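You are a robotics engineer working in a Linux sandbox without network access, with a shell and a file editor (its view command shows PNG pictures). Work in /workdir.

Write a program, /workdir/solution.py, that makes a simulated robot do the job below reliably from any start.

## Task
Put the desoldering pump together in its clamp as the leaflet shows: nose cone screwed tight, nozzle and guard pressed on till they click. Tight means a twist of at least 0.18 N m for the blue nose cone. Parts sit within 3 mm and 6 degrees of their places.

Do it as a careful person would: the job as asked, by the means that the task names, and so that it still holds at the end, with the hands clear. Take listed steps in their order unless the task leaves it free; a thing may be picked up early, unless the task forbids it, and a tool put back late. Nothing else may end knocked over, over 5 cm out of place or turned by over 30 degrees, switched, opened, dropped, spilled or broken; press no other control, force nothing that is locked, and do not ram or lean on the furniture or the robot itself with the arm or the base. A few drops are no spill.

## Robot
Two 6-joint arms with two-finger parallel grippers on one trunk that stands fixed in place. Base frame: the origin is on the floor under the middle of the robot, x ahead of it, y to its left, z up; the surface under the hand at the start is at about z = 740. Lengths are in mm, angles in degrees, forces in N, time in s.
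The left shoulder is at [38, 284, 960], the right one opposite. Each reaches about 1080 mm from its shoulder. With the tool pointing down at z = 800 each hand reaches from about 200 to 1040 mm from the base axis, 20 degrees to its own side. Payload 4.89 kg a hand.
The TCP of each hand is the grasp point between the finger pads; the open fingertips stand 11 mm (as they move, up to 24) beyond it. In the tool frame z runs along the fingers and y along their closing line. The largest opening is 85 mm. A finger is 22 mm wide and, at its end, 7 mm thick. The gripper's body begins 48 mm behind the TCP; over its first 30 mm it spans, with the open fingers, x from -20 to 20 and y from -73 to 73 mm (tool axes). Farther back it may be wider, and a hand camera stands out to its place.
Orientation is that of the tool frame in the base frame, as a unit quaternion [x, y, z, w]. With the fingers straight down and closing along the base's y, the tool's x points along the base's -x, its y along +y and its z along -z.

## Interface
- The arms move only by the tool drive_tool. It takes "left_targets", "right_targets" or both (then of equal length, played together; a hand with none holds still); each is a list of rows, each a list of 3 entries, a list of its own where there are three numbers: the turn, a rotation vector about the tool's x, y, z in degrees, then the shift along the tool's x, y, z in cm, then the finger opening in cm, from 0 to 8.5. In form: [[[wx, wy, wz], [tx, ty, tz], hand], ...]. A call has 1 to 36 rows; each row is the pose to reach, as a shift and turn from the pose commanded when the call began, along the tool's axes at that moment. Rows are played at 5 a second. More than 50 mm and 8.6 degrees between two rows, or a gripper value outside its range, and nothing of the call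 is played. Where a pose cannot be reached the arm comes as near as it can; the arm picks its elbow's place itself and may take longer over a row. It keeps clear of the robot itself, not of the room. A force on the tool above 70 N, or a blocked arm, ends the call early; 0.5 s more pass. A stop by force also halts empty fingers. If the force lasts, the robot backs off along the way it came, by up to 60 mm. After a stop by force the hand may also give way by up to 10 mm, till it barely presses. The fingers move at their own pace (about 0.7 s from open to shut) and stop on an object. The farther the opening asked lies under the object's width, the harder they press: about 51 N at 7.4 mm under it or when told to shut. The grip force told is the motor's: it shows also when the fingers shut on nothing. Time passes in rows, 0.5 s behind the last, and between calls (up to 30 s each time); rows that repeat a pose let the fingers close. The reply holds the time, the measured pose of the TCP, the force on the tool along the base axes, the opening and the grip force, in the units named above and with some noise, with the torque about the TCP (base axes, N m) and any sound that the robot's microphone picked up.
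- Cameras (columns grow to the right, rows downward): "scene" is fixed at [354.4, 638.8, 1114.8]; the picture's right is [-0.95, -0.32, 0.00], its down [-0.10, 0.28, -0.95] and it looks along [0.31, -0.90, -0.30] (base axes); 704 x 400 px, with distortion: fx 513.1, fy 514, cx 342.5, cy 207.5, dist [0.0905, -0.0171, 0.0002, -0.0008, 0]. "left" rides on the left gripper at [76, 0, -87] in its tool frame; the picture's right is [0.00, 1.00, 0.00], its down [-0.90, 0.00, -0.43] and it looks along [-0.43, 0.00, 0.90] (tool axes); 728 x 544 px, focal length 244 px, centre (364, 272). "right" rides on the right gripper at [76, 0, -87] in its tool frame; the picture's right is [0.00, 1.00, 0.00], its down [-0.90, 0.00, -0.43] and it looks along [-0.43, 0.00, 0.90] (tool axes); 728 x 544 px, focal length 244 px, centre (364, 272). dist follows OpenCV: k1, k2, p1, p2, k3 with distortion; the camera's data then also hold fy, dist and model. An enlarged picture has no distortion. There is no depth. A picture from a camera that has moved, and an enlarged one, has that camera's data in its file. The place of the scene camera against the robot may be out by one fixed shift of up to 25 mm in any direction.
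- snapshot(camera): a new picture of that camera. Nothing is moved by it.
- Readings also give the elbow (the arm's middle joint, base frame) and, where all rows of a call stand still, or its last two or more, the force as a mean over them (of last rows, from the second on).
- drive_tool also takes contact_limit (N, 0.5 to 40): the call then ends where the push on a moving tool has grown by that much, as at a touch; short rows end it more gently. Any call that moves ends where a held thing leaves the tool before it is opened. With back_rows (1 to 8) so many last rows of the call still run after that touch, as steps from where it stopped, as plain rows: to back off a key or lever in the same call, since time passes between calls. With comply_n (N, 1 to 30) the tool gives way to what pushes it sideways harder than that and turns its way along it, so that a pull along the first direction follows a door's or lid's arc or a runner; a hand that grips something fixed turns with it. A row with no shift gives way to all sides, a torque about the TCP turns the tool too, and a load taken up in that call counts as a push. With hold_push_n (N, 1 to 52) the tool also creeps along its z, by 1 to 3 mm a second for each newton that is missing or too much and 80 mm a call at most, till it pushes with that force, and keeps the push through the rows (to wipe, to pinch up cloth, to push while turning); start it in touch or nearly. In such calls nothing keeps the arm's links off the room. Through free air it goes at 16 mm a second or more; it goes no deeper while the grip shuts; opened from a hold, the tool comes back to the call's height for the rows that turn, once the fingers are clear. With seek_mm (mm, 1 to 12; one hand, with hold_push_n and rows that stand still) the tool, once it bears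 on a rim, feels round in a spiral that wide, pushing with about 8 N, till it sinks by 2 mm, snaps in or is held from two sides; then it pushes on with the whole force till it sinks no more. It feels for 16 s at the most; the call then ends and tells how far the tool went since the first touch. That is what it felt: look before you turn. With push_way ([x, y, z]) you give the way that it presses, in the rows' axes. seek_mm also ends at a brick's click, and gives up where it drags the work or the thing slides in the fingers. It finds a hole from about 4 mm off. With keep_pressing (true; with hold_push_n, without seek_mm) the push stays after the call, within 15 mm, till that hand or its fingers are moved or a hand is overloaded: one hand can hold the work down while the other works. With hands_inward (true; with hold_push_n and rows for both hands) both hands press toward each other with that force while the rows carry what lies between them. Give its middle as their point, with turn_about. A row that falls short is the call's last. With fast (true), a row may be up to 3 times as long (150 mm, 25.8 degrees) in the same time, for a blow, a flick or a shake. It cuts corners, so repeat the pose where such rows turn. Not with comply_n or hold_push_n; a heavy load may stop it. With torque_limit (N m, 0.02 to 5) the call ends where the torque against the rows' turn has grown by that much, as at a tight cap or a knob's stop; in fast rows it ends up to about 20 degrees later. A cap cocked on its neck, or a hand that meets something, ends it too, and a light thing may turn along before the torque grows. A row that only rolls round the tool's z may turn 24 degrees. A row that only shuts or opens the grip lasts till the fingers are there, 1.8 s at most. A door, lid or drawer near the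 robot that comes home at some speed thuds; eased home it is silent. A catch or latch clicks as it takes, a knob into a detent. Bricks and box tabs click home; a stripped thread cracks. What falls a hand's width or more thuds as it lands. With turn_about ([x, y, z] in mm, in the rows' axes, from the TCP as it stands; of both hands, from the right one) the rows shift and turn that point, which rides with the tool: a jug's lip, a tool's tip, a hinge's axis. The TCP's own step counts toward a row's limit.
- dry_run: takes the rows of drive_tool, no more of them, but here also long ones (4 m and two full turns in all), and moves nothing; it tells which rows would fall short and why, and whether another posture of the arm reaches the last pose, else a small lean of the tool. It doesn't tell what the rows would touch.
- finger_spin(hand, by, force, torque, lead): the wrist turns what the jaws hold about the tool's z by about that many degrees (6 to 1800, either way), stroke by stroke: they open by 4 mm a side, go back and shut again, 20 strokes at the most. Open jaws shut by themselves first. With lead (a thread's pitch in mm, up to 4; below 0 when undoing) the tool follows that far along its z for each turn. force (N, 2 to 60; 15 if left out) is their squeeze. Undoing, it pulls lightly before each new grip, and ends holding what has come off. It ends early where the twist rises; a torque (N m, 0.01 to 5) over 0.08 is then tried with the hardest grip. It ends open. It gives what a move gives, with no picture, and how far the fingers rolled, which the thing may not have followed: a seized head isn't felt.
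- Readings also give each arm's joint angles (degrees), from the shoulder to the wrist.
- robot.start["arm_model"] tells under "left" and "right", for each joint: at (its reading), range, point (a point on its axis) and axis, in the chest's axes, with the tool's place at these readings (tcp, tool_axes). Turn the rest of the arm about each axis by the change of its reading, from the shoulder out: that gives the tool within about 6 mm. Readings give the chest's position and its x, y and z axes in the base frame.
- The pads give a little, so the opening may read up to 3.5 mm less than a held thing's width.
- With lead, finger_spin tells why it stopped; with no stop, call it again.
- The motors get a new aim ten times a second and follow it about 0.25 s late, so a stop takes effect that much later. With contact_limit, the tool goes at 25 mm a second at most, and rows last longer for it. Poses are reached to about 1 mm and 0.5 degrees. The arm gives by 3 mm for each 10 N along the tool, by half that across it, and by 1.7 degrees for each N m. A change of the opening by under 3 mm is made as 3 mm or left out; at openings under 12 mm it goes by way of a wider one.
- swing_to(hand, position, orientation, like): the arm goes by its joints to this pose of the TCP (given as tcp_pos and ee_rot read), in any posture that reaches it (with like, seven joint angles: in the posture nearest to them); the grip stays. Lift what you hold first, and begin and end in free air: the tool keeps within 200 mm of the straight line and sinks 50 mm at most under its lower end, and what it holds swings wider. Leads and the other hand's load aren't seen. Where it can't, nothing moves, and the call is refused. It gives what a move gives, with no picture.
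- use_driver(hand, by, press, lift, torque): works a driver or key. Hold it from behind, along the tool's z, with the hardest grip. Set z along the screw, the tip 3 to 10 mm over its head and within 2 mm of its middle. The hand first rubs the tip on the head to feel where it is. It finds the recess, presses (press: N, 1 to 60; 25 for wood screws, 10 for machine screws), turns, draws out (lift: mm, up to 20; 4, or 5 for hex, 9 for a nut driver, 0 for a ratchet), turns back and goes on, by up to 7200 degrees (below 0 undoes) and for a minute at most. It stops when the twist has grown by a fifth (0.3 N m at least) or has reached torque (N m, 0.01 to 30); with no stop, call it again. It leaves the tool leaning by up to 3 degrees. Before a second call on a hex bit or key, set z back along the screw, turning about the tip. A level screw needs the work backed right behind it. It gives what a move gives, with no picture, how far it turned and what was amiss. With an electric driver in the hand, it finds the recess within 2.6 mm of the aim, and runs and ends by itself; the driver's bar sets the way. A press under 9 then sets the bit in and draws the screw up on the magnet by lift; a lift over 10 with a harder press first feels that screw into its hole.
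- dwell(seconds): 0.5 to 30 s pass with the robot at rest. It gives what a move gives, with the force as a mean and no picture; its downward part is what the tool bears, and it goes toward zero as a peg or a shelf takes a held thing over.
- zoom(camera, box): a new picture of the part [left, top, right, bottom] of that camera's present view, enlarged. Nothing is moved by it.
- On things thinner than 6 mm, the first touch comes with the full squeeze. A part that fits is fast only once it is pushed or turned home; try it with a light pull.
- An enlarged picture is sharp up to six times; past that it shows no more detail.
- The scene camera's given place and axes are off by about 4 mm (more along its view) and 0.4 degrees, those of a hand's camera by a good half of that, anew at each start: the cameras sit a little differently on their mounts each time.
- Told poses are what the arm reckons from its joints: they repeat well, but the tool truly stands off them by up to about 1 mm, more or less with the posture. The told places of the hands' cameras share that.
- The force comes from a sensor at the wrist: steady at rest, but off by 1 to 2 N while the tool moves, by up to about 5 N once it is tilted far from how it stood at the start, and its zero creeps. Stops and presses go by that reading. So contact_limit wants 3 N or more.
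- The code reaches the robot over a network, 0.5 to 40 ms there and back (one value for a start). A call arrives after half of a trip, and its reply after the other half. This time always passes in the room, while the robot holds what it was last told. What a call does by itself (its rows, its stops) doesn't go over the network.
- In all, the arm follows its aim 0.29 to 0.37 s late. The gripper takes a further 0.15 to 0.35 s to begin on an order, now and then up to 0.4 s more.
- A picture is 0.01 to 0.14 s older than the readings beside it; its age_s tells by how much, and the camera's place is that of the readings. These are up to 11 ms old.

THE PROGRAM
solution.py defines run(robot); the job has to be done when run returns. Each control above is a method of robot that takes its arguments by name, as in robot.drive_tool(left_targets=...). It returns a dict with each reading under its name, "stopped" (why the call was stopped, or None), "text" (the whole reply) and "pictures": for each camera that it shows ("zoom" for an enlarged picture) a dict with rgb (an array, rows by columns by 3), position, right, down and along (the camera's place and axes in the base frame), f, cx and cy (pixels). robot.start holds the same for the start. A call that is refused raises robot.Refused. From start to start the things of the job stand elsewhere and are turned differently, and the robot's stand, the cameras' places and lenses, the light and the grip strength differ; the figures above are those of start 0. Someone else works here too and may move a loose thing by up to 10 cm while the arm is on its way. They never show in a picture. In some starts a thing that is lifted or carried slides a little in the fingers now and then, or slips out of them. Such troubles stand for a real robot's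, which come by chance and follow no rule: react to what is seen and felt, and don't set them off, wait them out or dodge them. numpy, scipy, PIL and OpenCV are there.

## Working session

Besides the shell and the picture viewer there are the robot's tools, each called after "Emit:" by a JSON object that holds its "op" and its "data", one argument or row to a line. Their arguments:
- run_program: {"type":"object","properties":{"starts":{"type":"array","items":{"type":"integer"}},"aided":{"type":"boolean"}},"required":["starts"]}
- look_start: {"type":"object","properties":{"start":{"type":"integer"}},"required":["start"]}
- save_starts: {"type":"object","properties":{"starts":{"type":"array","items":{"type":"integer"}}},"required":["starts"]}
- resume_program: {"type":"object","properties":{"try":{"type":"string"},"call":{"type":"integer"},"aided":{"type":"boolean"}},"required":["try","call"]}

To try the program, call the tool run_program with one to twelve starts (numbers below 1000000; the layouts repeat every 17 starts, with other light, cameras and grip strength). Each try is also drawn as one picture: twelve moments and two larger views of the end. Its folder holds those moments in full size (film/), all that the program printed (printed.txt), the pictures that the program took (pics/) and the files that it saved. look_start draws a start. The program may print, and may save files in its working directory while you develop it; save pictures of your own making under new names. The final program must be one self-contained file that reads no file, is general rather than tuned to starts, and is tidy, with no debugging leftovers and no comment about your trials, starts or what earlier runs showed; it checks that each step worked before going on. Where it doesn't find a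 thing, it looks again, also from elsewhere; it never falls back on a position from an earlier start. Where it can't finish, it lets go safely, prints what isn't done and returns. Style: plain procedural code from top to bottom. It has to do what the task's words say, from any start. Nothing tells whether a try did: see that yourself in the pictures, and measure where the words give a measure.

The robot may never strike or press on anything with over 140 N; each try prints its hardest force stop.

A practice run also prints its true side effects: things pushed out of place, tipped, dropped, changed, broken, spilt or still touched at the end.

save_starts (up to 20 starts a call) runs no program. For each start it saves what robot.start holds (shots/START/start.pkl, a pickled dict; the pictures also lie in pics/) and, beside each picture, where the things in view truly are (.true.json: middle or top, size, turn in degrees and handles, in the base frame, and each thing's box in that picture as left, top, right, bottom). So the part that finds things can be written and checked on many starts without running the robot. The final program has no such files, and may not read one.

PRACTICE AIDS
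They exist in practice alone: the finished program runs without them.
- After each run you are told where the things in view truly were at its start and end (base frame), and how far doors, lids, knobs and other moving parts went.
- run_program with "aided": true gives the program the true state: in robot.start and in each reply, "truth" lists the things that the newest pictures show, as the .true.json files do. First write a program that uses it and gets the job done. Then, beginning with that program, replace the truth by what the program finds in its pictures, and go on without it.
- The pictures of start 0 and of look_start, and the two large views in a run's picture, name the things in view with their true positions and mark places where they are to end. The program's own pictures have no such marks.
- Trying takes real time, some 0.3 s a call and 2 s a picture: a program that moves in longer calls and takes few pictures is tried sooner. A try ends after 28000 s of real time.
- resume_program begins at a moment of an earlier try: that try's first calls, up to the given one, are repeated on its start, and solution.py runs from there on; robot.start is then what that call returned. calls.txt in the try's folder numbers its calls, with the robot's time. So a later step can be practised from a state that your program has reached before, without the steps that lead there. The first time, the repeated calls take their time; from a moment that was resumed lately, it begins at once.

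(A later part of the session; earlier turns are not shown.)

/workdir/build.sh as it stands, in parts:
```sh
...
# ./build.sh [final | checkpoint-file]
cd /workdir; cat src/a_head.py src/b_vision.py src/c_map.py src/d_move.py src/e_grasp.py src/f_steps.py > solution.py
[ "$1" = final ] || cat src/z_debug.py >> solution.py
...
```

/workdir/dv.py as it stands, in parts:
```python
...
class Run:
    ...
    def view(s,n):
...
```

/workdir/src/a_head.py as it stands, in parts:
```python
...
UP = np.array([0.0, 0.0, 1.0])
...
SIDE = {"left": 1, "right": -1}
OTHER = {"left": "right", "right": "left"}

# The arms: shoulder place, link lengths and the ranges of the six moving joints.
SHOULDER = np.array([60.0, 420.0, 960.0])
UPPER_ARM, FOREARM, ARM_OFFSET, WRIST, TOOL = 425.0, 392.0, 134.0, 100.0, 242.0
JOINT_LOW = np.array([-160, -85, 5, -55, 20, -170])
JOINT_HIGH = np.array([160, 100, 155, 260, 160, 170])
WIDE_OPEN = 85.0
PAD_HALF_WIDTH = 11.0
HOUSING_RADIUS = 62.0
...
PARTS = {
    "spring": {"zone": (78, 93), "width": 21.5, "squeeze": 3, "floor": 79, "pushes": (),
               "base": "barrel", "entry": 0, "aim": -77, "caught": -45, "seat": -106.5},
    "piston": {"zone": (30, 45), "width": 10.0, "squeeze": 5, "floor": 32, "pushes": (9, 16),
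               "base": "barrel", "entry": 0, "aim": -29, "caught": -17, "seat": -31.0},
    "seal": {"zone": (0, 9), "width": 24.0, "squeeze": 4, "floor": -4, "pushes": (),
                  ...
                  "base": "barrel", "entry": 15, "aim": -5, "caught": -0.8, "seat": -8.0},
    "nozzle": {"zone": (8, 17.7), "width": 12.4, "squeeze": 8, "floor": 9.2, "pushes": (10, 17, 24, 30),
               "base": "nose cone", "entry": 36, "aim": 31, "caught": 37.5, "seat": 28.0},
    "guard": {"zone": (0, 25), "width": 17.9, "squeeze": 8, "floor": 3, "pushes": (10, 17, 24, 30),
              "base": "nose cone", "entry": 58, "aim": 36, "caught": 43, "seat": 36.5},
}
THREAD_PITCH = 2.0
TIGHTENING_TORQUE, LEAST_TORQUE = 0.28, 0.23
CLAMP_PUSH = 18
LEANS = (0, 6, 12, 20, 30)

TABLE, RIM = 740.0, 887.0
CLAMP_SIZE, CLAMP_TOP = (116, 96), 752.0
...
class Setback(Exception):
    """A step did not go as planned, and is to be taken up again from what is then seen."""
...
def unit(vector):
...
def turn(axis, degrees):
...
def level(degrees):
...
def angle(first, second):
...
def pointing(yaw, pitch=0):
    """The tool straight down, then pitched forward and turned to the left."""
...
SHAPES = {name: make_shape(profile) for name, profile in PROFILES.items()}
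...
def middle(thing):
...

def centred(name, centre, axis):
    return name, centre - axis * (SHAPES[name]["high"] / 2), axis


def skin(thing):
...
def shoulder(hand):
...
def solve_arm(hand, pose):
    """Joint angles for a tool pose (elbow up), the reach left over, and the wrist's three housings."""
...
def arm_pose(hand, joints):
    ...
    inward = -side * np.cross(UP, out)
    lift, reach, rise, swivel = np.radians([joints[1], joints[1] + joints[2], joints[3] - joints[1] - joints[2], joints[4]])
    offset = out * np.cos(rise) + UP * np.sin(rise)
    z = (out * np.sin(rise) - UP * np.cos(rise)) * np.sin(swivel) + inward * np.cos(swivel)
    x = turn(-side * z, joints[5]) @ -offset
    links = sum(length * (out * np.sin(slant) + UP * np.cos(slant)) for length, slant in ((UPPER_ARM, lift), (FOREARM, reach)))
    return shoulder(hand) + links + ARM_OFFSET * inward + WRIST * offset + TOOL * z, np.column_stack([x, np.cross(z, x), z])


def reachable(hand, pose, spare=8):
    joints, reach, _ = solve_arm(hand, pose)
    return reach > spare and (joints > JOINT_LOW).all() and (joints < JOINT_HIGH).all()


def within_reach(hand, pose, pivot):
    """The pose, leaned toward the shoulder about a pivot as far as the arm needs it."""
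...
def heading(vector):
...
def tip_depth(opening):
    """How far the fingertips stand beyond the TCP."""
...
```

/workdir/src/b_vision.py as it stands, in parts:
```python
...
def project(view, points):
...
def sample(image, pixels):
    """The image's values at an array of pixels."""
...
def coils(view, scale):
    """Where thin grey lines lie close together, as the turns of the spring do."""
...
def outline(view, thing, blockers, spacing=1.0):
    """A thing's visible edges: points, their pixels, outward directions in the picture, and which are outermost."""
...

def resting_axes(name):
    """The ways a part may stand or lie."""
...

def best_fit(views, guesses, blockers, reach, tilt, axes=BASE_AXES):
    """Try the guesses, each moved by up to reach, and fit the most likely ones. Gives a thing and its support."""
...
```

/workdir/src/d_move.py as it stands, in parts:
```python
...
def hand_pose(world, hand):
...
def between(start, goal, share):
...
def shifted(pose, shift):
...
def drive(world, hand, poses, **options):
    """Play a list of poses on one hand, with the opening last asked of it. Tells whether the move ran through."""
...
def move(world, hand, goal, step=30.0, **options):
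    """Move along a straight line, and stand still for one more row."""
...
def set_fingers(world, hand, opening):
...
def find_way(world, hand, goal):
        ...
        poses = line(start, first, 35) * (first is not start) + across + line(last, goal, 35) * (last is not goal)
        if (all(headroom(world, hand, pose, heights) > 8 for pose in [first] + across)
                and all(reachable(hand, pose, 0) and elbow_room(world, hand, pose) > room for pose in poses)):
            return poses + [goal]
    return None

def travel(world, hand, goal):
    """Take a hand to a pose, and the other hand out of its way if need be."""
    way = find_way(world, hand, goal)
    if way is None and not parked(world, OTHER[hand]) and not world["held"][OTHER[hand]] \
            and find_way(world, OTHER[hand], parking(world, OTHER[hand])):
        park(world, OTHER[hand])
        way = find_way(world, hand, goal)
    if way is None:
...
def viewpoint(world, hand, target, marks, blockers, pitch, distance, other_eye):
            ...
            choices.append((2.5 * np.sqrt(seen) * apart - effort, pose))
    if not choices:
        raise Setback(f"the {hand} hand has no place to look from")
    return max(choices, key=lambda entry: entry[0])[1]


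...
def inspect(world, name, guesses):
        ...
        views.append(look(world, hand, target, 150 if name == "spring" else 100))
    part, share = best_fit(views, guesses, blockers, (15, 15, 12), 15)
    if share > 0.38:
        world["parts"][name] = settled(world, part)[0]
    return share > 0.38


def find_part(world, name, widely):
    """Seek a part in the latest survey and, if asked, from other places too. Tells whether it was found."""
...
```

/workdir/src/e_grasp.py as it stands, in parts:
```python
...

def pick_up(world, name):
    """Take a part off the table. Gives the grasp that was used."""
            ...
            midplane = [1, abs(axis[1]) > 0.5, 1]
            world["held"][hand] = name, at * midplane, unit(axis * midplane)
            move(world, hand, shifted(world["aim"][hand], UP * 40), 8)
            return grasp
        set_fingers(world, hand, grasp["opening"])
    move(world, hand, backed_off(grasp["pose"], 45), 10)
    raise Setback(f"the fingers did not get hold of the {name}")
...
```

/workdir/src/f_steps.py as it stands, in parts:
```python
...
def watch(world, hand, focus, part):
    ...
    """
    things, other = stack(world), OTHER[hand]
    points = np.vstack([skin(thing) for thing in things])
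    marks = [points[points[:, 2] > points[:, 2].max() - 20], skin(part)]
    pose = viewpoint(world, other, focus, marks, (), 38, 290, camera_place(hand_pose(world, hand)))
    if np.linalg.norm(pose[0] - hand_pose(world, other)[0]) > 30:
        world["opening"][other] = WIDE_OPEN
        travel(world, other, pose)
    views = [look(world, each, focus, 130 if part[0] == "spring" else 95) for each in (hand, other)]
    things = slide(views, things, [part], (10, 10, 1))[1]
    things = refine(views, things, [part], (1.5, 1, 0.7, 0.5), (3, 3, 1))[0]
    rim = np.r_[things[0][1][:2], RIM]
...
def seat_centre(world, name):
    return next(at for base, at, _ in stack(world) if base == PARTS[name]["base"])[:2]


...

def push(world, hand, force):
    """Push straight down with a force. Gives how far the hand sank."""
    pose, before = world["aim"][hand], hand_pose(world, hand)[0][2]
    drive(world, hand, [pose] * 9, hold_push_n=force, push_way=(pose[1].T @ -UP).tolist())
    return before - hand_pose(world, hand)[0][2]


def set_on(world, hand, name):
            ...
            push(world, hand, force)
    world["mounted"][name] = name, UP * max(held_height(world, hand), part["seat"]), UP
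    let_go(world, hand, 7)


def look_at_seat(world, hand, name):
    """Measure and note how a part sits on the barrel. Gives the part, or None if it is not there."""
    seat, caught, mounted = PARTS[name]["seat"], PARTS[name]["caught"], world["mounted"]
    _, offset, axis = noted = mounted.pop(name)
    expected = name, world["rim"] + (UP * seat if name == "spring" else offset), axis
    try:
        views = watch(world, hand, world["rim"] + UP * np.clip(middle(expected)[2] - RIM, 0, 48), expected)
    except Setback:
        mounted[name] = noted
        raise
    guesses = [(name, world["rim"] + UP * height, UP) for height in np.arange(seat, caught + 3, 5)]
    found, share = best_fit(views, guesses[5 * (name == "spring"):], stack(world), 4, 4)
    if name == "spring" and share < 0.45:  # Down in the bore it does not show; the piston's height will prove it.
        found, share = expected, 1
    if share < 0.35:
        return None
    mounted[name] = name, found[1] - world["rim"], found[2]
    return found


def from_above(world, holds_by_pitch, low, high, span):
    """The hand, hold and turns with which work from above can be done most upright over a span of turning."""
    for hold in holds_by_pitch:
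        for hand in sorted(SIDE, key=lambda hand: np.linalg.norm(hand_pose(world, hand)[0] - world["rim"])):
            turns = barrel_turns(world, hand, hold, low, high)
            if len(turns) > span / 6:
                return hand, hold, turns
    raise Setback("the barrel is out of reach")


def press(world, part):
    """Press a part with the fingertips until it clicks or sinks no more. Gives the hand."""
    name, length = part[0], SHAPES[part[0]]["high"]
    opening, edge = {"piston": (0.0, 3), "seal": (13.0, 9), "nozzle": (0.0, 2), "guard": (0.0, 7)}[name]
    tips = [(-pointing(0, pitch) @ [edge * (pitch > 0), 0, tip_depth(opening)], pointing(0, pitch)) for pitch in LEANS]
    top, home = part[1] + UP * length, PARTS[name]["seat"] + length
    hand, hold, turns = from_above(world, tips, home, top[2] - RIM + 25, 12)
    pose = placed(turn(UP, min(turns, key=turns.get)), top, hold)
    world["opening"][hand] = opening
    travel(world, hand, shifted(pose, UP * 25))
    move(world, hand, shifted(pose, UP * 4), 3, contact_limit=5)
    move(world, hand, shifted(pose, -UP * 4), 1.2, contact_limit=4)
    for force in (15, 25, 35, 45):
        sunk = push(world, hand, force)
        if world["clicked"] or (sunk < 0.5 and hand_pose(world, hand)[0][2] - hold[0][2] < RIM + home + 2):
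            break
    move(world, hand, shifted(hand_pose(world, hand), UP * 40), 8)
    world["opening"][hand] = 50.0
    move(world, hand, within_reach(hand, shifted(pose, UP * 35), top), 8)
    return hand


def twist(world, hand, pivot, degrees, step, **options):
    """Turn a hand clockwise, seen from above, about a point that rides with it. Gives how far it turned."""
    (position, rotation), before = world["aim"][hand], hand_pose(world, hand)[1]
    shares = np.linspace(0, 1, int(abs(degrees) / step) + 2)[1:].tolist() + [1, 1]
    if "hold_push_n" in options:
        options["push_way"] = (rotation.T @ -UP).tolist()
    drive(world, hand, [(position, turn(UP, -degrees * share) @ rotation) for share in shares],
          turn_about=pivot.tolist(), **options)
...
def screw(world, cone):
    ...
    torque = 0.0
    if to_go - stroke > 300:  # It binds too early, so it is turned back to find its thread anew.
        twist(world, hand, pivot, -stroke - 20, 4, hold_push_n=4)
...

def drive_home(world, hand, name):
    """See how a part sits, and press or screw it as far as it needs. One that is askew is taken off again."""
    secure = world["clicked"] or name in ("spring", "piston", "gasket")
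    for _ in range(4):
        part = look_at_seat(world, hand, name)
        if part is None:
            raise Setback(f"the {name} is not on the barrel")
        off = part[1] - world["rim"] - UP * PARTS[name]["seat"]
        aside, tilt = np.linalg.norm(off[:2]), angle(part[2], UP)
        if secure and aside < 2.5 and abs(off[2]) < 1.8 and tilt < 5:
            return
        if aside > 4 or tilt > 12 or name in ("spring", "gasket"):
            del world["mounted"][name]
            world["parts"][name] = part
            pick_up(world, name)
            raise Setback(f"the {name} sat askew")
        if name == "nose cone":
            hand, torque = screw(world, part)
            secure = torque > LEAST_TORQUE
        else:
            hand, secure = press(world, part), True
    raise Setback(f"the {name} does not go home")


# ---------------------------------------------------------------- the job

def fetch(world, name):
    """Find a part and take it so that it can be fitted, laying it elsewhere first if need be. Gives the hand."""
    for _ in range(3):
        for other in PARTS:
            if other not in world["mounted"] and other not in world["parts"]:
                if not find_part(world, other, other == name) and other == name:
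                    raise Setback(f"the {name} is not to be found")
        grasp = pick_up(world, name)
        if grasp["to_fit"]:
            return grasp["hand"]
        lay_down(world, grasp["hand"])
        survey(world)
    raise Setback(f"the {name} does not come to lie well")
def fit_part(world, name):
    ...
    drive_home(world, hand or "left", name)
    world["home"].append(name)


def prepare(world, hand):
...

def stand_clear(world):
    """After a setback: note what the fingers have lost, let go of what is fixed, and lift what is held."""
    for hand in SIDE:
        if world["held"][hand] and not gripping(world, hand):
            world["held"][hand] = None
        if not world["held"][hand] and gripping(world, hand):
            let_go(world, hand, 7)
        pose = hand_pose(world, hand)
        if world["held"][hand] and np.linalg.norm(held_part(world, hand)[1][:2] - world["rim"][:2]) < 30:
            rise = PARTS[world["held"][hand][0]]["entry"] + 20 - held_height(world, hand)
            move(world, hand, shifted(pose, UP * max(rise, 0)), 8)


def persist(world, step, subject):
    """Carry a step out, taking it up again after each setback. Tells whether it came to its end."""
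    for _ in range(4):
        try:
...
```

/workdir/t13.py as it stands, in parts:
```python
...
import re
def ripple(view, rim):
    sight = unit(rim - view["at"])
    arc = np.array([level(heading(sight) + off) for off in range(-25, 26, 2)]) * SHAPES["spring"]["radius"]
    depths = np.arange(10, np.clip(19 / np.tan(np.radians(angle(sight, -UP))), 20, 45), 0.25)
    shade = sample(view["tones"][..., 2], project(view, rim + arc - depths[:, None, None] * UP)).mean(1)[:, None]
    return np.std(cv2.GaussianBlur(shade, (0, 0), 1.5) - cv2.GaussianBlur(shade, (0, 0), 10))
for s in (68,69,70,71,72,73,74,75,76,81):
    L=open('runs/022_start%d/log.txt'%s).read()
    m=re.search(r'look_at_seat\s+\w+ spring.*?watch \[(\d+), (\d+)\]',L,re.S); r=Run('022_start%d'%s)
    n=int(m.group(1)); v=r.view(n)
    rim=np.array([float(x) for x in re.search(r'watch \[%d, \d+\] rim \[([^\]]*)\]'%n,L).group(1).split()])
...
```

View /workdir/v/m.png

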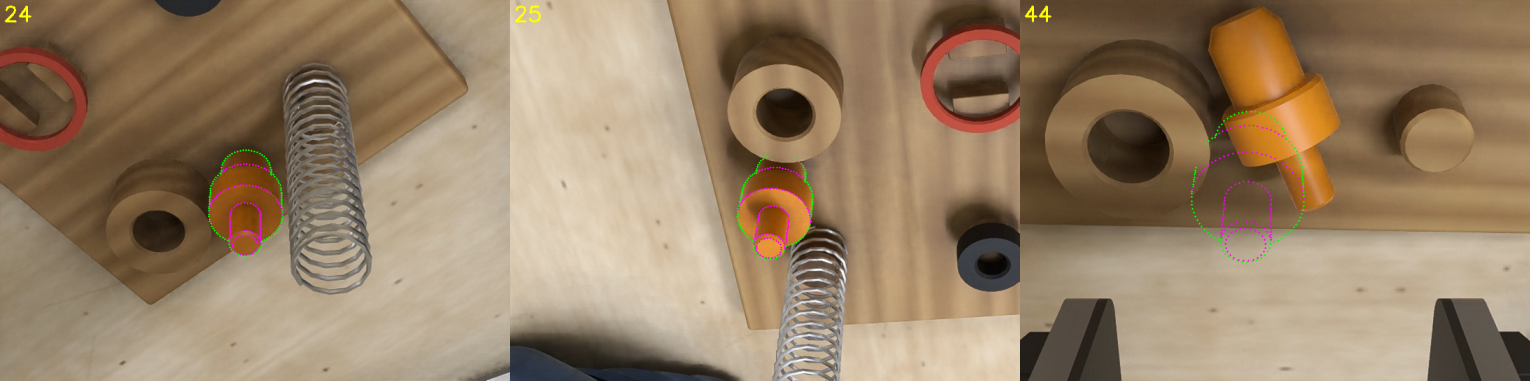

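```bash
cd /workdir && cat sub.py && cp -r src src_022 && cat > e1.py <<'EOF'
from sub import sub
sub('a_head.py','''def reachable(hand, pose, spare=8):
    joints, reach, _ = solve_arm(hand, pose)
    return reach > spare and (joints > JOINT_LOW).all() and (joints < JOINT_HIGH).all()''',
'''def reachable(hand, pose, spare=8, slack=0):
    """Whether a pose leaves some reach to spare, and keeps the joints in their ranges but for some slack."""
    joints, reach, _ = solve_arm(hand, pose)
    return reach > spare and (joints > JOINT_LOW - slack).all() and (joints < JOINT_HIGH + slack).all()''')
sub('a_head.py','''the ranges of the six moving joints.''','''the working ranges of the six moving joints.''')
sub('a_head.py','''WIDE_OPEN = 85.0
''','''OUTWARD_GIVE = 0.033  # mm for each N by which a hand that pushes down gives way from its shoulder
WIDE_OPEN = 85.0
''')
sub('a_head.py','''"floor": 9.2, "pushes": (10, 17, 24, 30),''','''"floor": 9.2, "pushes": (10, 15),''')
sub('a_head.py','''"floor": 3, "pushes": (10, 17, 24, 30),''','''"floor": 3, "pushes": (10, 16, 22),''')
sub('a_head.py','''"caught": 43,''','''"caught": 49,''')
sub('a_head.py','''    lift, reach, rise, swivel = np.radians([joints[1], joints[1] + joints[2], joints[3] - joints[1] - joints[2], joints[4]])
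''','''    lift, elbow, bend, swivel = np.radians(joints[1:5])
    rise = bend - lift - elbow
''')
sub('a_head.py','''    links = sum(length * (out * np.sin(slant) + UP * np.cos(slant)) for length, slant in ((UPPER_ARM, lift), (FOREARM, reach)))
    return shoulder(hand) + links + ARM_OFFSET * inward + WRIST * offset + TOOL * z, np.column_stack([x, np.cross(z, x), z])
''','''    links = sum(length * (out * np.sin(slant) + UP * np.cos(slant))
                for length, slant in ((UPPER_ARM, lift), (FOREARM, lift + elbow)))
    position = shoulder(hand) + links + ARM_OFFSET * inward + WRIST * offset + TOOL * z
    return position, np.column_stack([x, np.cross(z, x), z])
''')
sub('b_vision.py','''def resting_axes(name):''','''def ripple(view, rim):
    """How strongly light and dark take turns down the far side of the barrel's bore, as on the spring's coils."""
    sight = unit(rim - view["at"])
    arc = np.array([level(heading(sight) + off) for off in range(-25, 26, 2)]) * SHAPES["spring"]["radius"]
    depths = np.arange(10, np.clip(19 / np.tan(np.radians(angle(sight, -UP))), 20, 45), 0.25)
    shade = sample(view["tones"][..., 2], project(view, rim + arc - depths[:, None, None] * UP)).mean(1)[:, None]
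    return np.std(cv2.GaussianBlur(shade, (0, 0), 1.5) - cv2.GaussianBlur(shade, (0, 0), 10))


def resting_axes(name):''')
sub('d_move.py','''        if (all(headroom(world, hand, pose, heights) > 8 for pose in [first] + across)
                and all(reachable(hand, pose, 0) and elbow_room(world, hand, pose) > room for pose in poses)):
            return poses + [goal]
''','''        finely = (between(*ends, share) for ends in zip([first] + across, across) for share in np.linspace(0, 1, 5))
        if (all(end is start or reachable(hand, end, 0, 12) for end in (first, last))
                and all(headroom(world, hand, pose, heights) > 8 for pose in finely)
                and all(elbow_room(world, hand, pose) > room for pose in poses)):
            return poses + [goal]
''')
sub('d_move.py','''    way = find_way(world, hand, goal)
    if way is None and not parked(world, OTHER[hand]) and not world["held"][OTHER[hand]] \\
            and find_way(world, OTHER[hand], parking(world, OTHER[hand])):
        park(world, OTHER[hand])
''','''    way, other = find_way(world, hand, goal), OTHER[hand]
    if way is None and not parked(world, other) and find_way(world, other, parking(world, other)):
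        park(world, other)
''')
sub('d_move.py','''    if not choices:
        raise Setback(f"the {hand} hand has no place to look from")
    return max(choices, key=lambda entry: entry[0])[1]
''','''    for _, pose in sorted(choices, key=lambda entry: -entry[0]):
        if find_way(world, hand, pose):
            return pose
    raise Setback(f"the {hand} hand has no place to look from")
''')
sub('d_move.py','''    part, share = best_fit(views, guesses, blockers, (15, 15, 12), 15)
    if share > 0.38:
        world["parts"][name] = settled(world, part)[0]
    return share > 0.38
''','''    part, share = best_fit(views, guesses, blockers, (15, 15, 12), 15)
    showing, whole = [sum(outline(view, part, hiding)[3].sum() for view in views) for hiding in (blockers, ())]
    if share < 0.4 or showing < 0.35 * whole:
        return False
    world["parts"][name] = settled(world, part)[0]
    return True
''')
sub('e_grasp.py','''            world["held"][hand] = name, at * midplane, unit(axis * midplane)
            move(world, hand, shifted(world["aim"][hand], UP * 40), 8)
            return grasp
        set_fingers(world, hand, grasp["opening"])
''','''            if comes_loose(world, hand):
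                world["held"][hand] = name, at * midplane, unit(axis * midplane)
                move(world, hand, shifted(world["aim"][hand], UP * 38), 8)
                return grasp
        set_fingers(world, hand, grasp["opening"])
''')
sub('e_grasp.py','''def pick_up(world, name):''','''def comes_loose(world, hand):
    """Lift what the fingers hold by a little, and go back if it pulls something else along."""
    start = world["aim"][hand]
    if move(world, hand, shifted(start, UP * 7), 1.5, contact_limit=7):
        return True
    move(world, hand, start, 1.5)
    return False


def pick_up(world, name):''')
sub('f_steps.py','''    things, other = stack(world), OTHER[hand]
    points = np.vstack([skin(thing) for thing in things])
    marks = [points[points[:, 2] > points[:, 2].max() - 20], skin(part)]
    pose = viewpoint(world, other, focus, marks, (), 38, 290, camera_place(hand_pose(world, hand)))
''','''    things, other = stack(world), OTHER[hand]
    points = np.vstack([skin(thing) for thing in things])
    marks = [points[points[:, 2] > points[:, 2].max() - 20], skin(part)]
    position, rotation = hand_pose(world, hand)
    if not world["held"][hand] and (angle(rotation[:, 2], -UP) > 13 or np.linalg.norm(position - focus) > 130):
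        park(world, other)
        world["opening"][hand] = 50.0
        travel(world, hand, viewpoint(world, hand, focus, marks, (), 0, 210, None))
    pose = viewpoint(world, other, focus, marks, (), 38, 290, camera_place(hand_pose(world, hand)))
''')
sub('f_steps.py','''    return next(at for base, at, _ in stack(world) if base == PARTS[name]["base"])[:2]
''','''    return next(top_of(base) for base in stack(world) if base[0] == PARTS[name]["base"])[:2]
''')
sub('a_head.py','''def centred(name, centre, axis):''','''def top_of(thing):
    name, at, axis = thing
    return at + axis * SHAPES[name]["high"]


def centred(name, centre, axis):''')
sub('f_steps.py','''def push(world, hand, force):
    """Push straight down with a force. Gives how far the hand sank."""
    pose, before = world["aim"][hand], hand_pose(world, hand)[0][2]
    drive(world, hand, [pose] * 9, hold_push_n=force, push_way=(pose[1].T @ -UP).tolist())
    return before - hand_pose(world, hand)[0][2]
''','''def push(world, hand, force, aside=0.0, sway=0.0):
    """Push straight down with a force, if asked while moving aside and circling there. Gives how far the hand sank."""
    pose, before = shifted(world["aim"][hand], aside), hand_pose(world, hand)[0][2]
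    circling = [shifted(pose, sway * level(way)) for way in range(0, 360, 45) if sway]
    drive(world, hand, [pose] * 6 + circling + [pose] * 3, hold_push_n=force, push_way=(pose[1].T @ -UP).tolist())
    return before - hand_pose(world, hand)[0][2]


def note_mounted(world, name, height=-np.inf):
    """Note a part as upright on the barrel, in its seat or at a height above that."""
    world["mounted"][name] = name, UP * max(height, PARTS[name]["seat"]), UP
''')
sub('f_steps.py','''    world["mounted"][name] = name, UP * max(held_height(world, hand), part["seat"]), UP
''','''    note_mounted(world, name, held_height(world, hand) if name != "spring" else part["seat"])
''')
s=open('src/f_steps.py').read()
a=s.index('def look_at_seat'); b=s.index('def from_above')
s=s[:a]+'''def look_at_seat(world, hand, name):
    """Measure and note how a part sits on the barrel: upright, unless the views speak clearly against that."""
    part, mounted = PARTS[name], world["mounted"]
    _, offset, axis = noted = mounted.pop(name)
    expected = name, world["rim"] + offset, axis
    try:
        views = watch(world, hand, world["rim"] + UP * np.clip(middle(expected)[2] - RIM, 0, 48), expected)
    except Setback:
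        mounted[name] = noted
        raise
    lowest = part["aim"] - 4 if name == "spring" else part["seat"]
    guesses = [(name, world["rim"] + UP * height, UP) for height in np.arange(lowest, part["caught"] + 3, 4)]
    found, share = best_fit(views, guesses, stack(world), (1, 1, 2), 4)
    if name == "spring" and share < 0.45:
        found, share = (name, world["rim"] + UP * part["seat"], UP), float(ripple(views[0], world["rim"]) > 2.8)
    if share < 0.6:
        axes = [UP] + [turn(level(way), tilt) @ UP for way in range(0, 360, 45) for tilt in (18, 38)]
        guesses = [(name, world["rim"] + UP * height, axis) for axis in axes for height in (part["caught"], part["entry"])]
        askew, askew_share = best_fit(views, guesses, stack(world), 8, 12)
        if askew_share > max(share + 0.12, 0.45):
            found, share = askew, askew_share
    if share < 0.35:
        raise Setback(f"the {name} is not on the barrel")
    mounted[name] = name, found[1] - world["rim"], found[2]
    return found


'''+s[b:]
a=s.index('def press(world'); b=s.index('def twist(')
s=s[:a]+'''def press(world, part):
    """Press a part home with the fingertips, harder and harder, keeping its top over its seat. Gives the hand."""
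    name, length = part[0], SHAPES[part[0]]["high"]
    opening, edge = {"piston": (0.0, 3), "seal": (13.0, 9), "nozzle": (0.0, 2), "guard": (0.0, 7)}[name]
    tips = [(-pointing(0, pitch) @ [edge * (pitch > 0), 0, tip_depth(opening)], pointing(0, pitch)) for pitch in LEANS]
    top, home = top_of(part), RIM + PARTS[name]["seat"] + length
    hand, hold, turns = from_above(world, tips, home - RIM, top[2] - RIM + 25, 12)
    pose = placed(turn(UP, min(turns, key=turns.get)), top, hold)
    world["opening"][hand] = opening
    travel(world, hand, shifted(pose, UP * 25))
    if not move(world, hand, shifted(pose, UP * 5), 3, contact_limit=5):
        raise Setback(f"the fingers met something above the {name}")
    if move(world, hand, shifted(pose, UP * (home - top[2] - 6)), 1.2, contact_limit=4):
        raise Setback(f"the fingers did not meet the {name}")
    outward = unit((top - shoulder(hand)) * [1, 1, 0])
    for force in range(PRESS_STEP, 6 * PRESS_STEP, PRESS_STEP):
        righting = np.r_[seat_centre(world, name) - top[:2], 0] * (name in CLICKING and force == 2 * PRESS_STEP)
        sway = 0.7 * (name in CLICKING and force > 2 * PRESS_STEP)
        sunk = push(world, hand, force, righting - outward * OUTWARD_GIVE * PRESS_STEP, sway)
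        landed = sunk < 0.5 and hand_pose(world, hand)[0][2] - hold[0][2] < home + 2
        if world["clicked"] or (landed and name not in CLICKING):
            break
    move(world, hand, shifted(hand_pose(world, hand), UP * 40), 8)
    world["opening"][hand] = 50.0
    move(world, hand, within_reach(hand, shifted(pose, UP * 35), top), 8)
    return hand


'''+s[b:]
a=s.index('def drive_home'); b=s.index('# ---------------------------------------------------------------- the job')
s=s[:a]+'''def drive_home(world, hand, name):
    """See how a part sits, and press or screw it as far as it needs. One that is askew is taken off again."""
    worked = name not in CLICKING + ("nose cone",)
    for _ in range(4):
        if name in CLICKING and world["clicked"]:
            note_mounted(world, name)
            return
        part = look_at_seat(world, hand, name)
        off = part[1] - world["rim"] - UP * PARTS[name]["seat"]
        aside, tilt = np.linalg.norm(off[:2]), angle(part[2], UP)
        if worked and aside < 2.5 and tilt < 5 and off[2] < (0.6 if name in CLICKING else 2):
            return
        if aside > 4 or tilt > 12 or name in ("spring", "gasket"):
            take_off(world, part)
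            raise Setback(f"the {name} sat askew")
        if name == "nose cone":
            hand, torque = screw(world, part)
            worked = torque > LEAST_TORQUE
        else:
            hand, worked = press(world, part), True
        if worked:
            note_mounted(world, name)
    raise Setback(f"the {name} does not go home")


def take_off(world, part):
    """Take a part off the barrel again. If that fails, it still counts as being there."""
    name = part[0]
    noted, world["parts"][name] = world["mounted"].pop(name), part
    try:
        pick_up(world, name)
    except Setback:
        world["mounted"][name] = noted
        world["parts"].pop(name, None)
        raise


'''+s[b:]
s=s.replace('to_go - stroke > 300:','to_go - stroke > 450:')
open('src/f_steps.py','w').write(s)
sub('a_head.py','''THREAD_PITCH = 2.0
''','''CLICKING = ("nozzle", "guard")
PRESS_STEP = 10
THREAD_PITCH = 2.0
''')
sub('f_steps.py','''    world["home"].append(name)
''','''    world["home"].append(name)
    world["clicked"] = False
''')
s=open('src/f_steps.py').read()
a=s.index('def stand_clear'); b=s.index('def persist')
s=s[:a]+'''def stand_clear(world):
    """After a setback: lift what is held off the barrel, note what the fingers have lost, and let go of what is fixed."""
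    for hand in SIDE:
        held = world["held"][hand]
        over_barrel = held and np.linalg.norm(held_part(world, hand)[1][:2] - world["rim"][:2]) < 40
        if held and gripping(world, hand):
            rise = PARTS[held[0]]["entry"] + 20 - held_height(world, hand)
            if over_barrel and rise > 0:
                move(world, hand, shifted(hand_pose(world, hand), UP * rise), 8)
        elif held or gripping(world, hand):
            if over_barrel:
                note_mounted(world, held[0])
            let_go(world, hand, 5)


'''+s[b:]
s=s.replace('''    for _ in range(4):
        try:
            step(world, subject)''','''    for _ in range(ATTEMPTS):
        try:
            step(world, subject)''')
open('src/f_steps.py','w').write(s)
sub('a_head.py','''LEANS = (0, 6, 12, 20, 30)
''','''LEANS = (0, 6, 12, 20, 30)
ATTEMPTS = 8
''')
EOF
python3 e1.py && ./build.sh && python3 t10.py | head -3 && cat > t14.py <<'EOF'
from t10 import *
import time
for s in (68,69,75):
    r=Run('022_start%d'%s); w=r.world; w['reply']={}
    for h in SIDE: setpose(w,h,w['aim'][h],w['opening'][h] or 26)
    t=time.time(); way=find_way(w,'right',parking(w,'right')); print(s,len(way),way[0][0],way[1][0],time.time()-t)
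EOF
python3 t14.py; python3 t11.py | head -6
```

```text
def sub(path, a, b):
    path='/workdir/src/'+path
    s=open(path).read(); assert s.count(a)==1, (path,s.count(a),a); open(path,'w').write(s.replace(a,b))
68 [633.93 -42.09 887.  ] [ 416.89  267.85 1070.03]
start [581.7 -80.2 921.8] (array([ 10.75,  53.83, 123.99, 268.53,  64.93,   0.18]), np.float64(432.2967834712121)) head 17.0978782324745 elbow 288.12538491566875
goal [ 416.97 -352.09 1070.  ] (array([-10.87, -20.9 , 117.5 ,  96.6 ,  90.  , -10.87]), np.float64(392.22498095386726)) head 267.60858783406434 elbow 473.93840645858336
68 25 [604.51 -89.47 926.94] [625.   -99.75 932.03] 0.10132217407226562
69 25 [599.02 -62.65 925.98] [619.   -71.32 931.14] 0.08942413330078125
75 25 [556.9 -44.2 941.6] [556.9 -44.2 960. ] 0.11264204978942871
dict_keys(['spring', 'piston', 'seal', 'gasket', 'nose cone']) dict_keys(['guard'])
30
(array([ 671.36,   42.05, 1048.63]), array([[ 0.2 ,  0.97, -0.16],
       [ 0.76, -0.26, -0.59],
       [-0.62,  0.  , -0.79]])) -104.999999999895
start [ 416.77  210.95 1070.  ] (array([ 11.46, -13.04, 112.14,  99.11,  90.  ,  11.46]), np.float64(360.1652754452254)) head 245.9188899085866 elbow 232.19042837867224
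```

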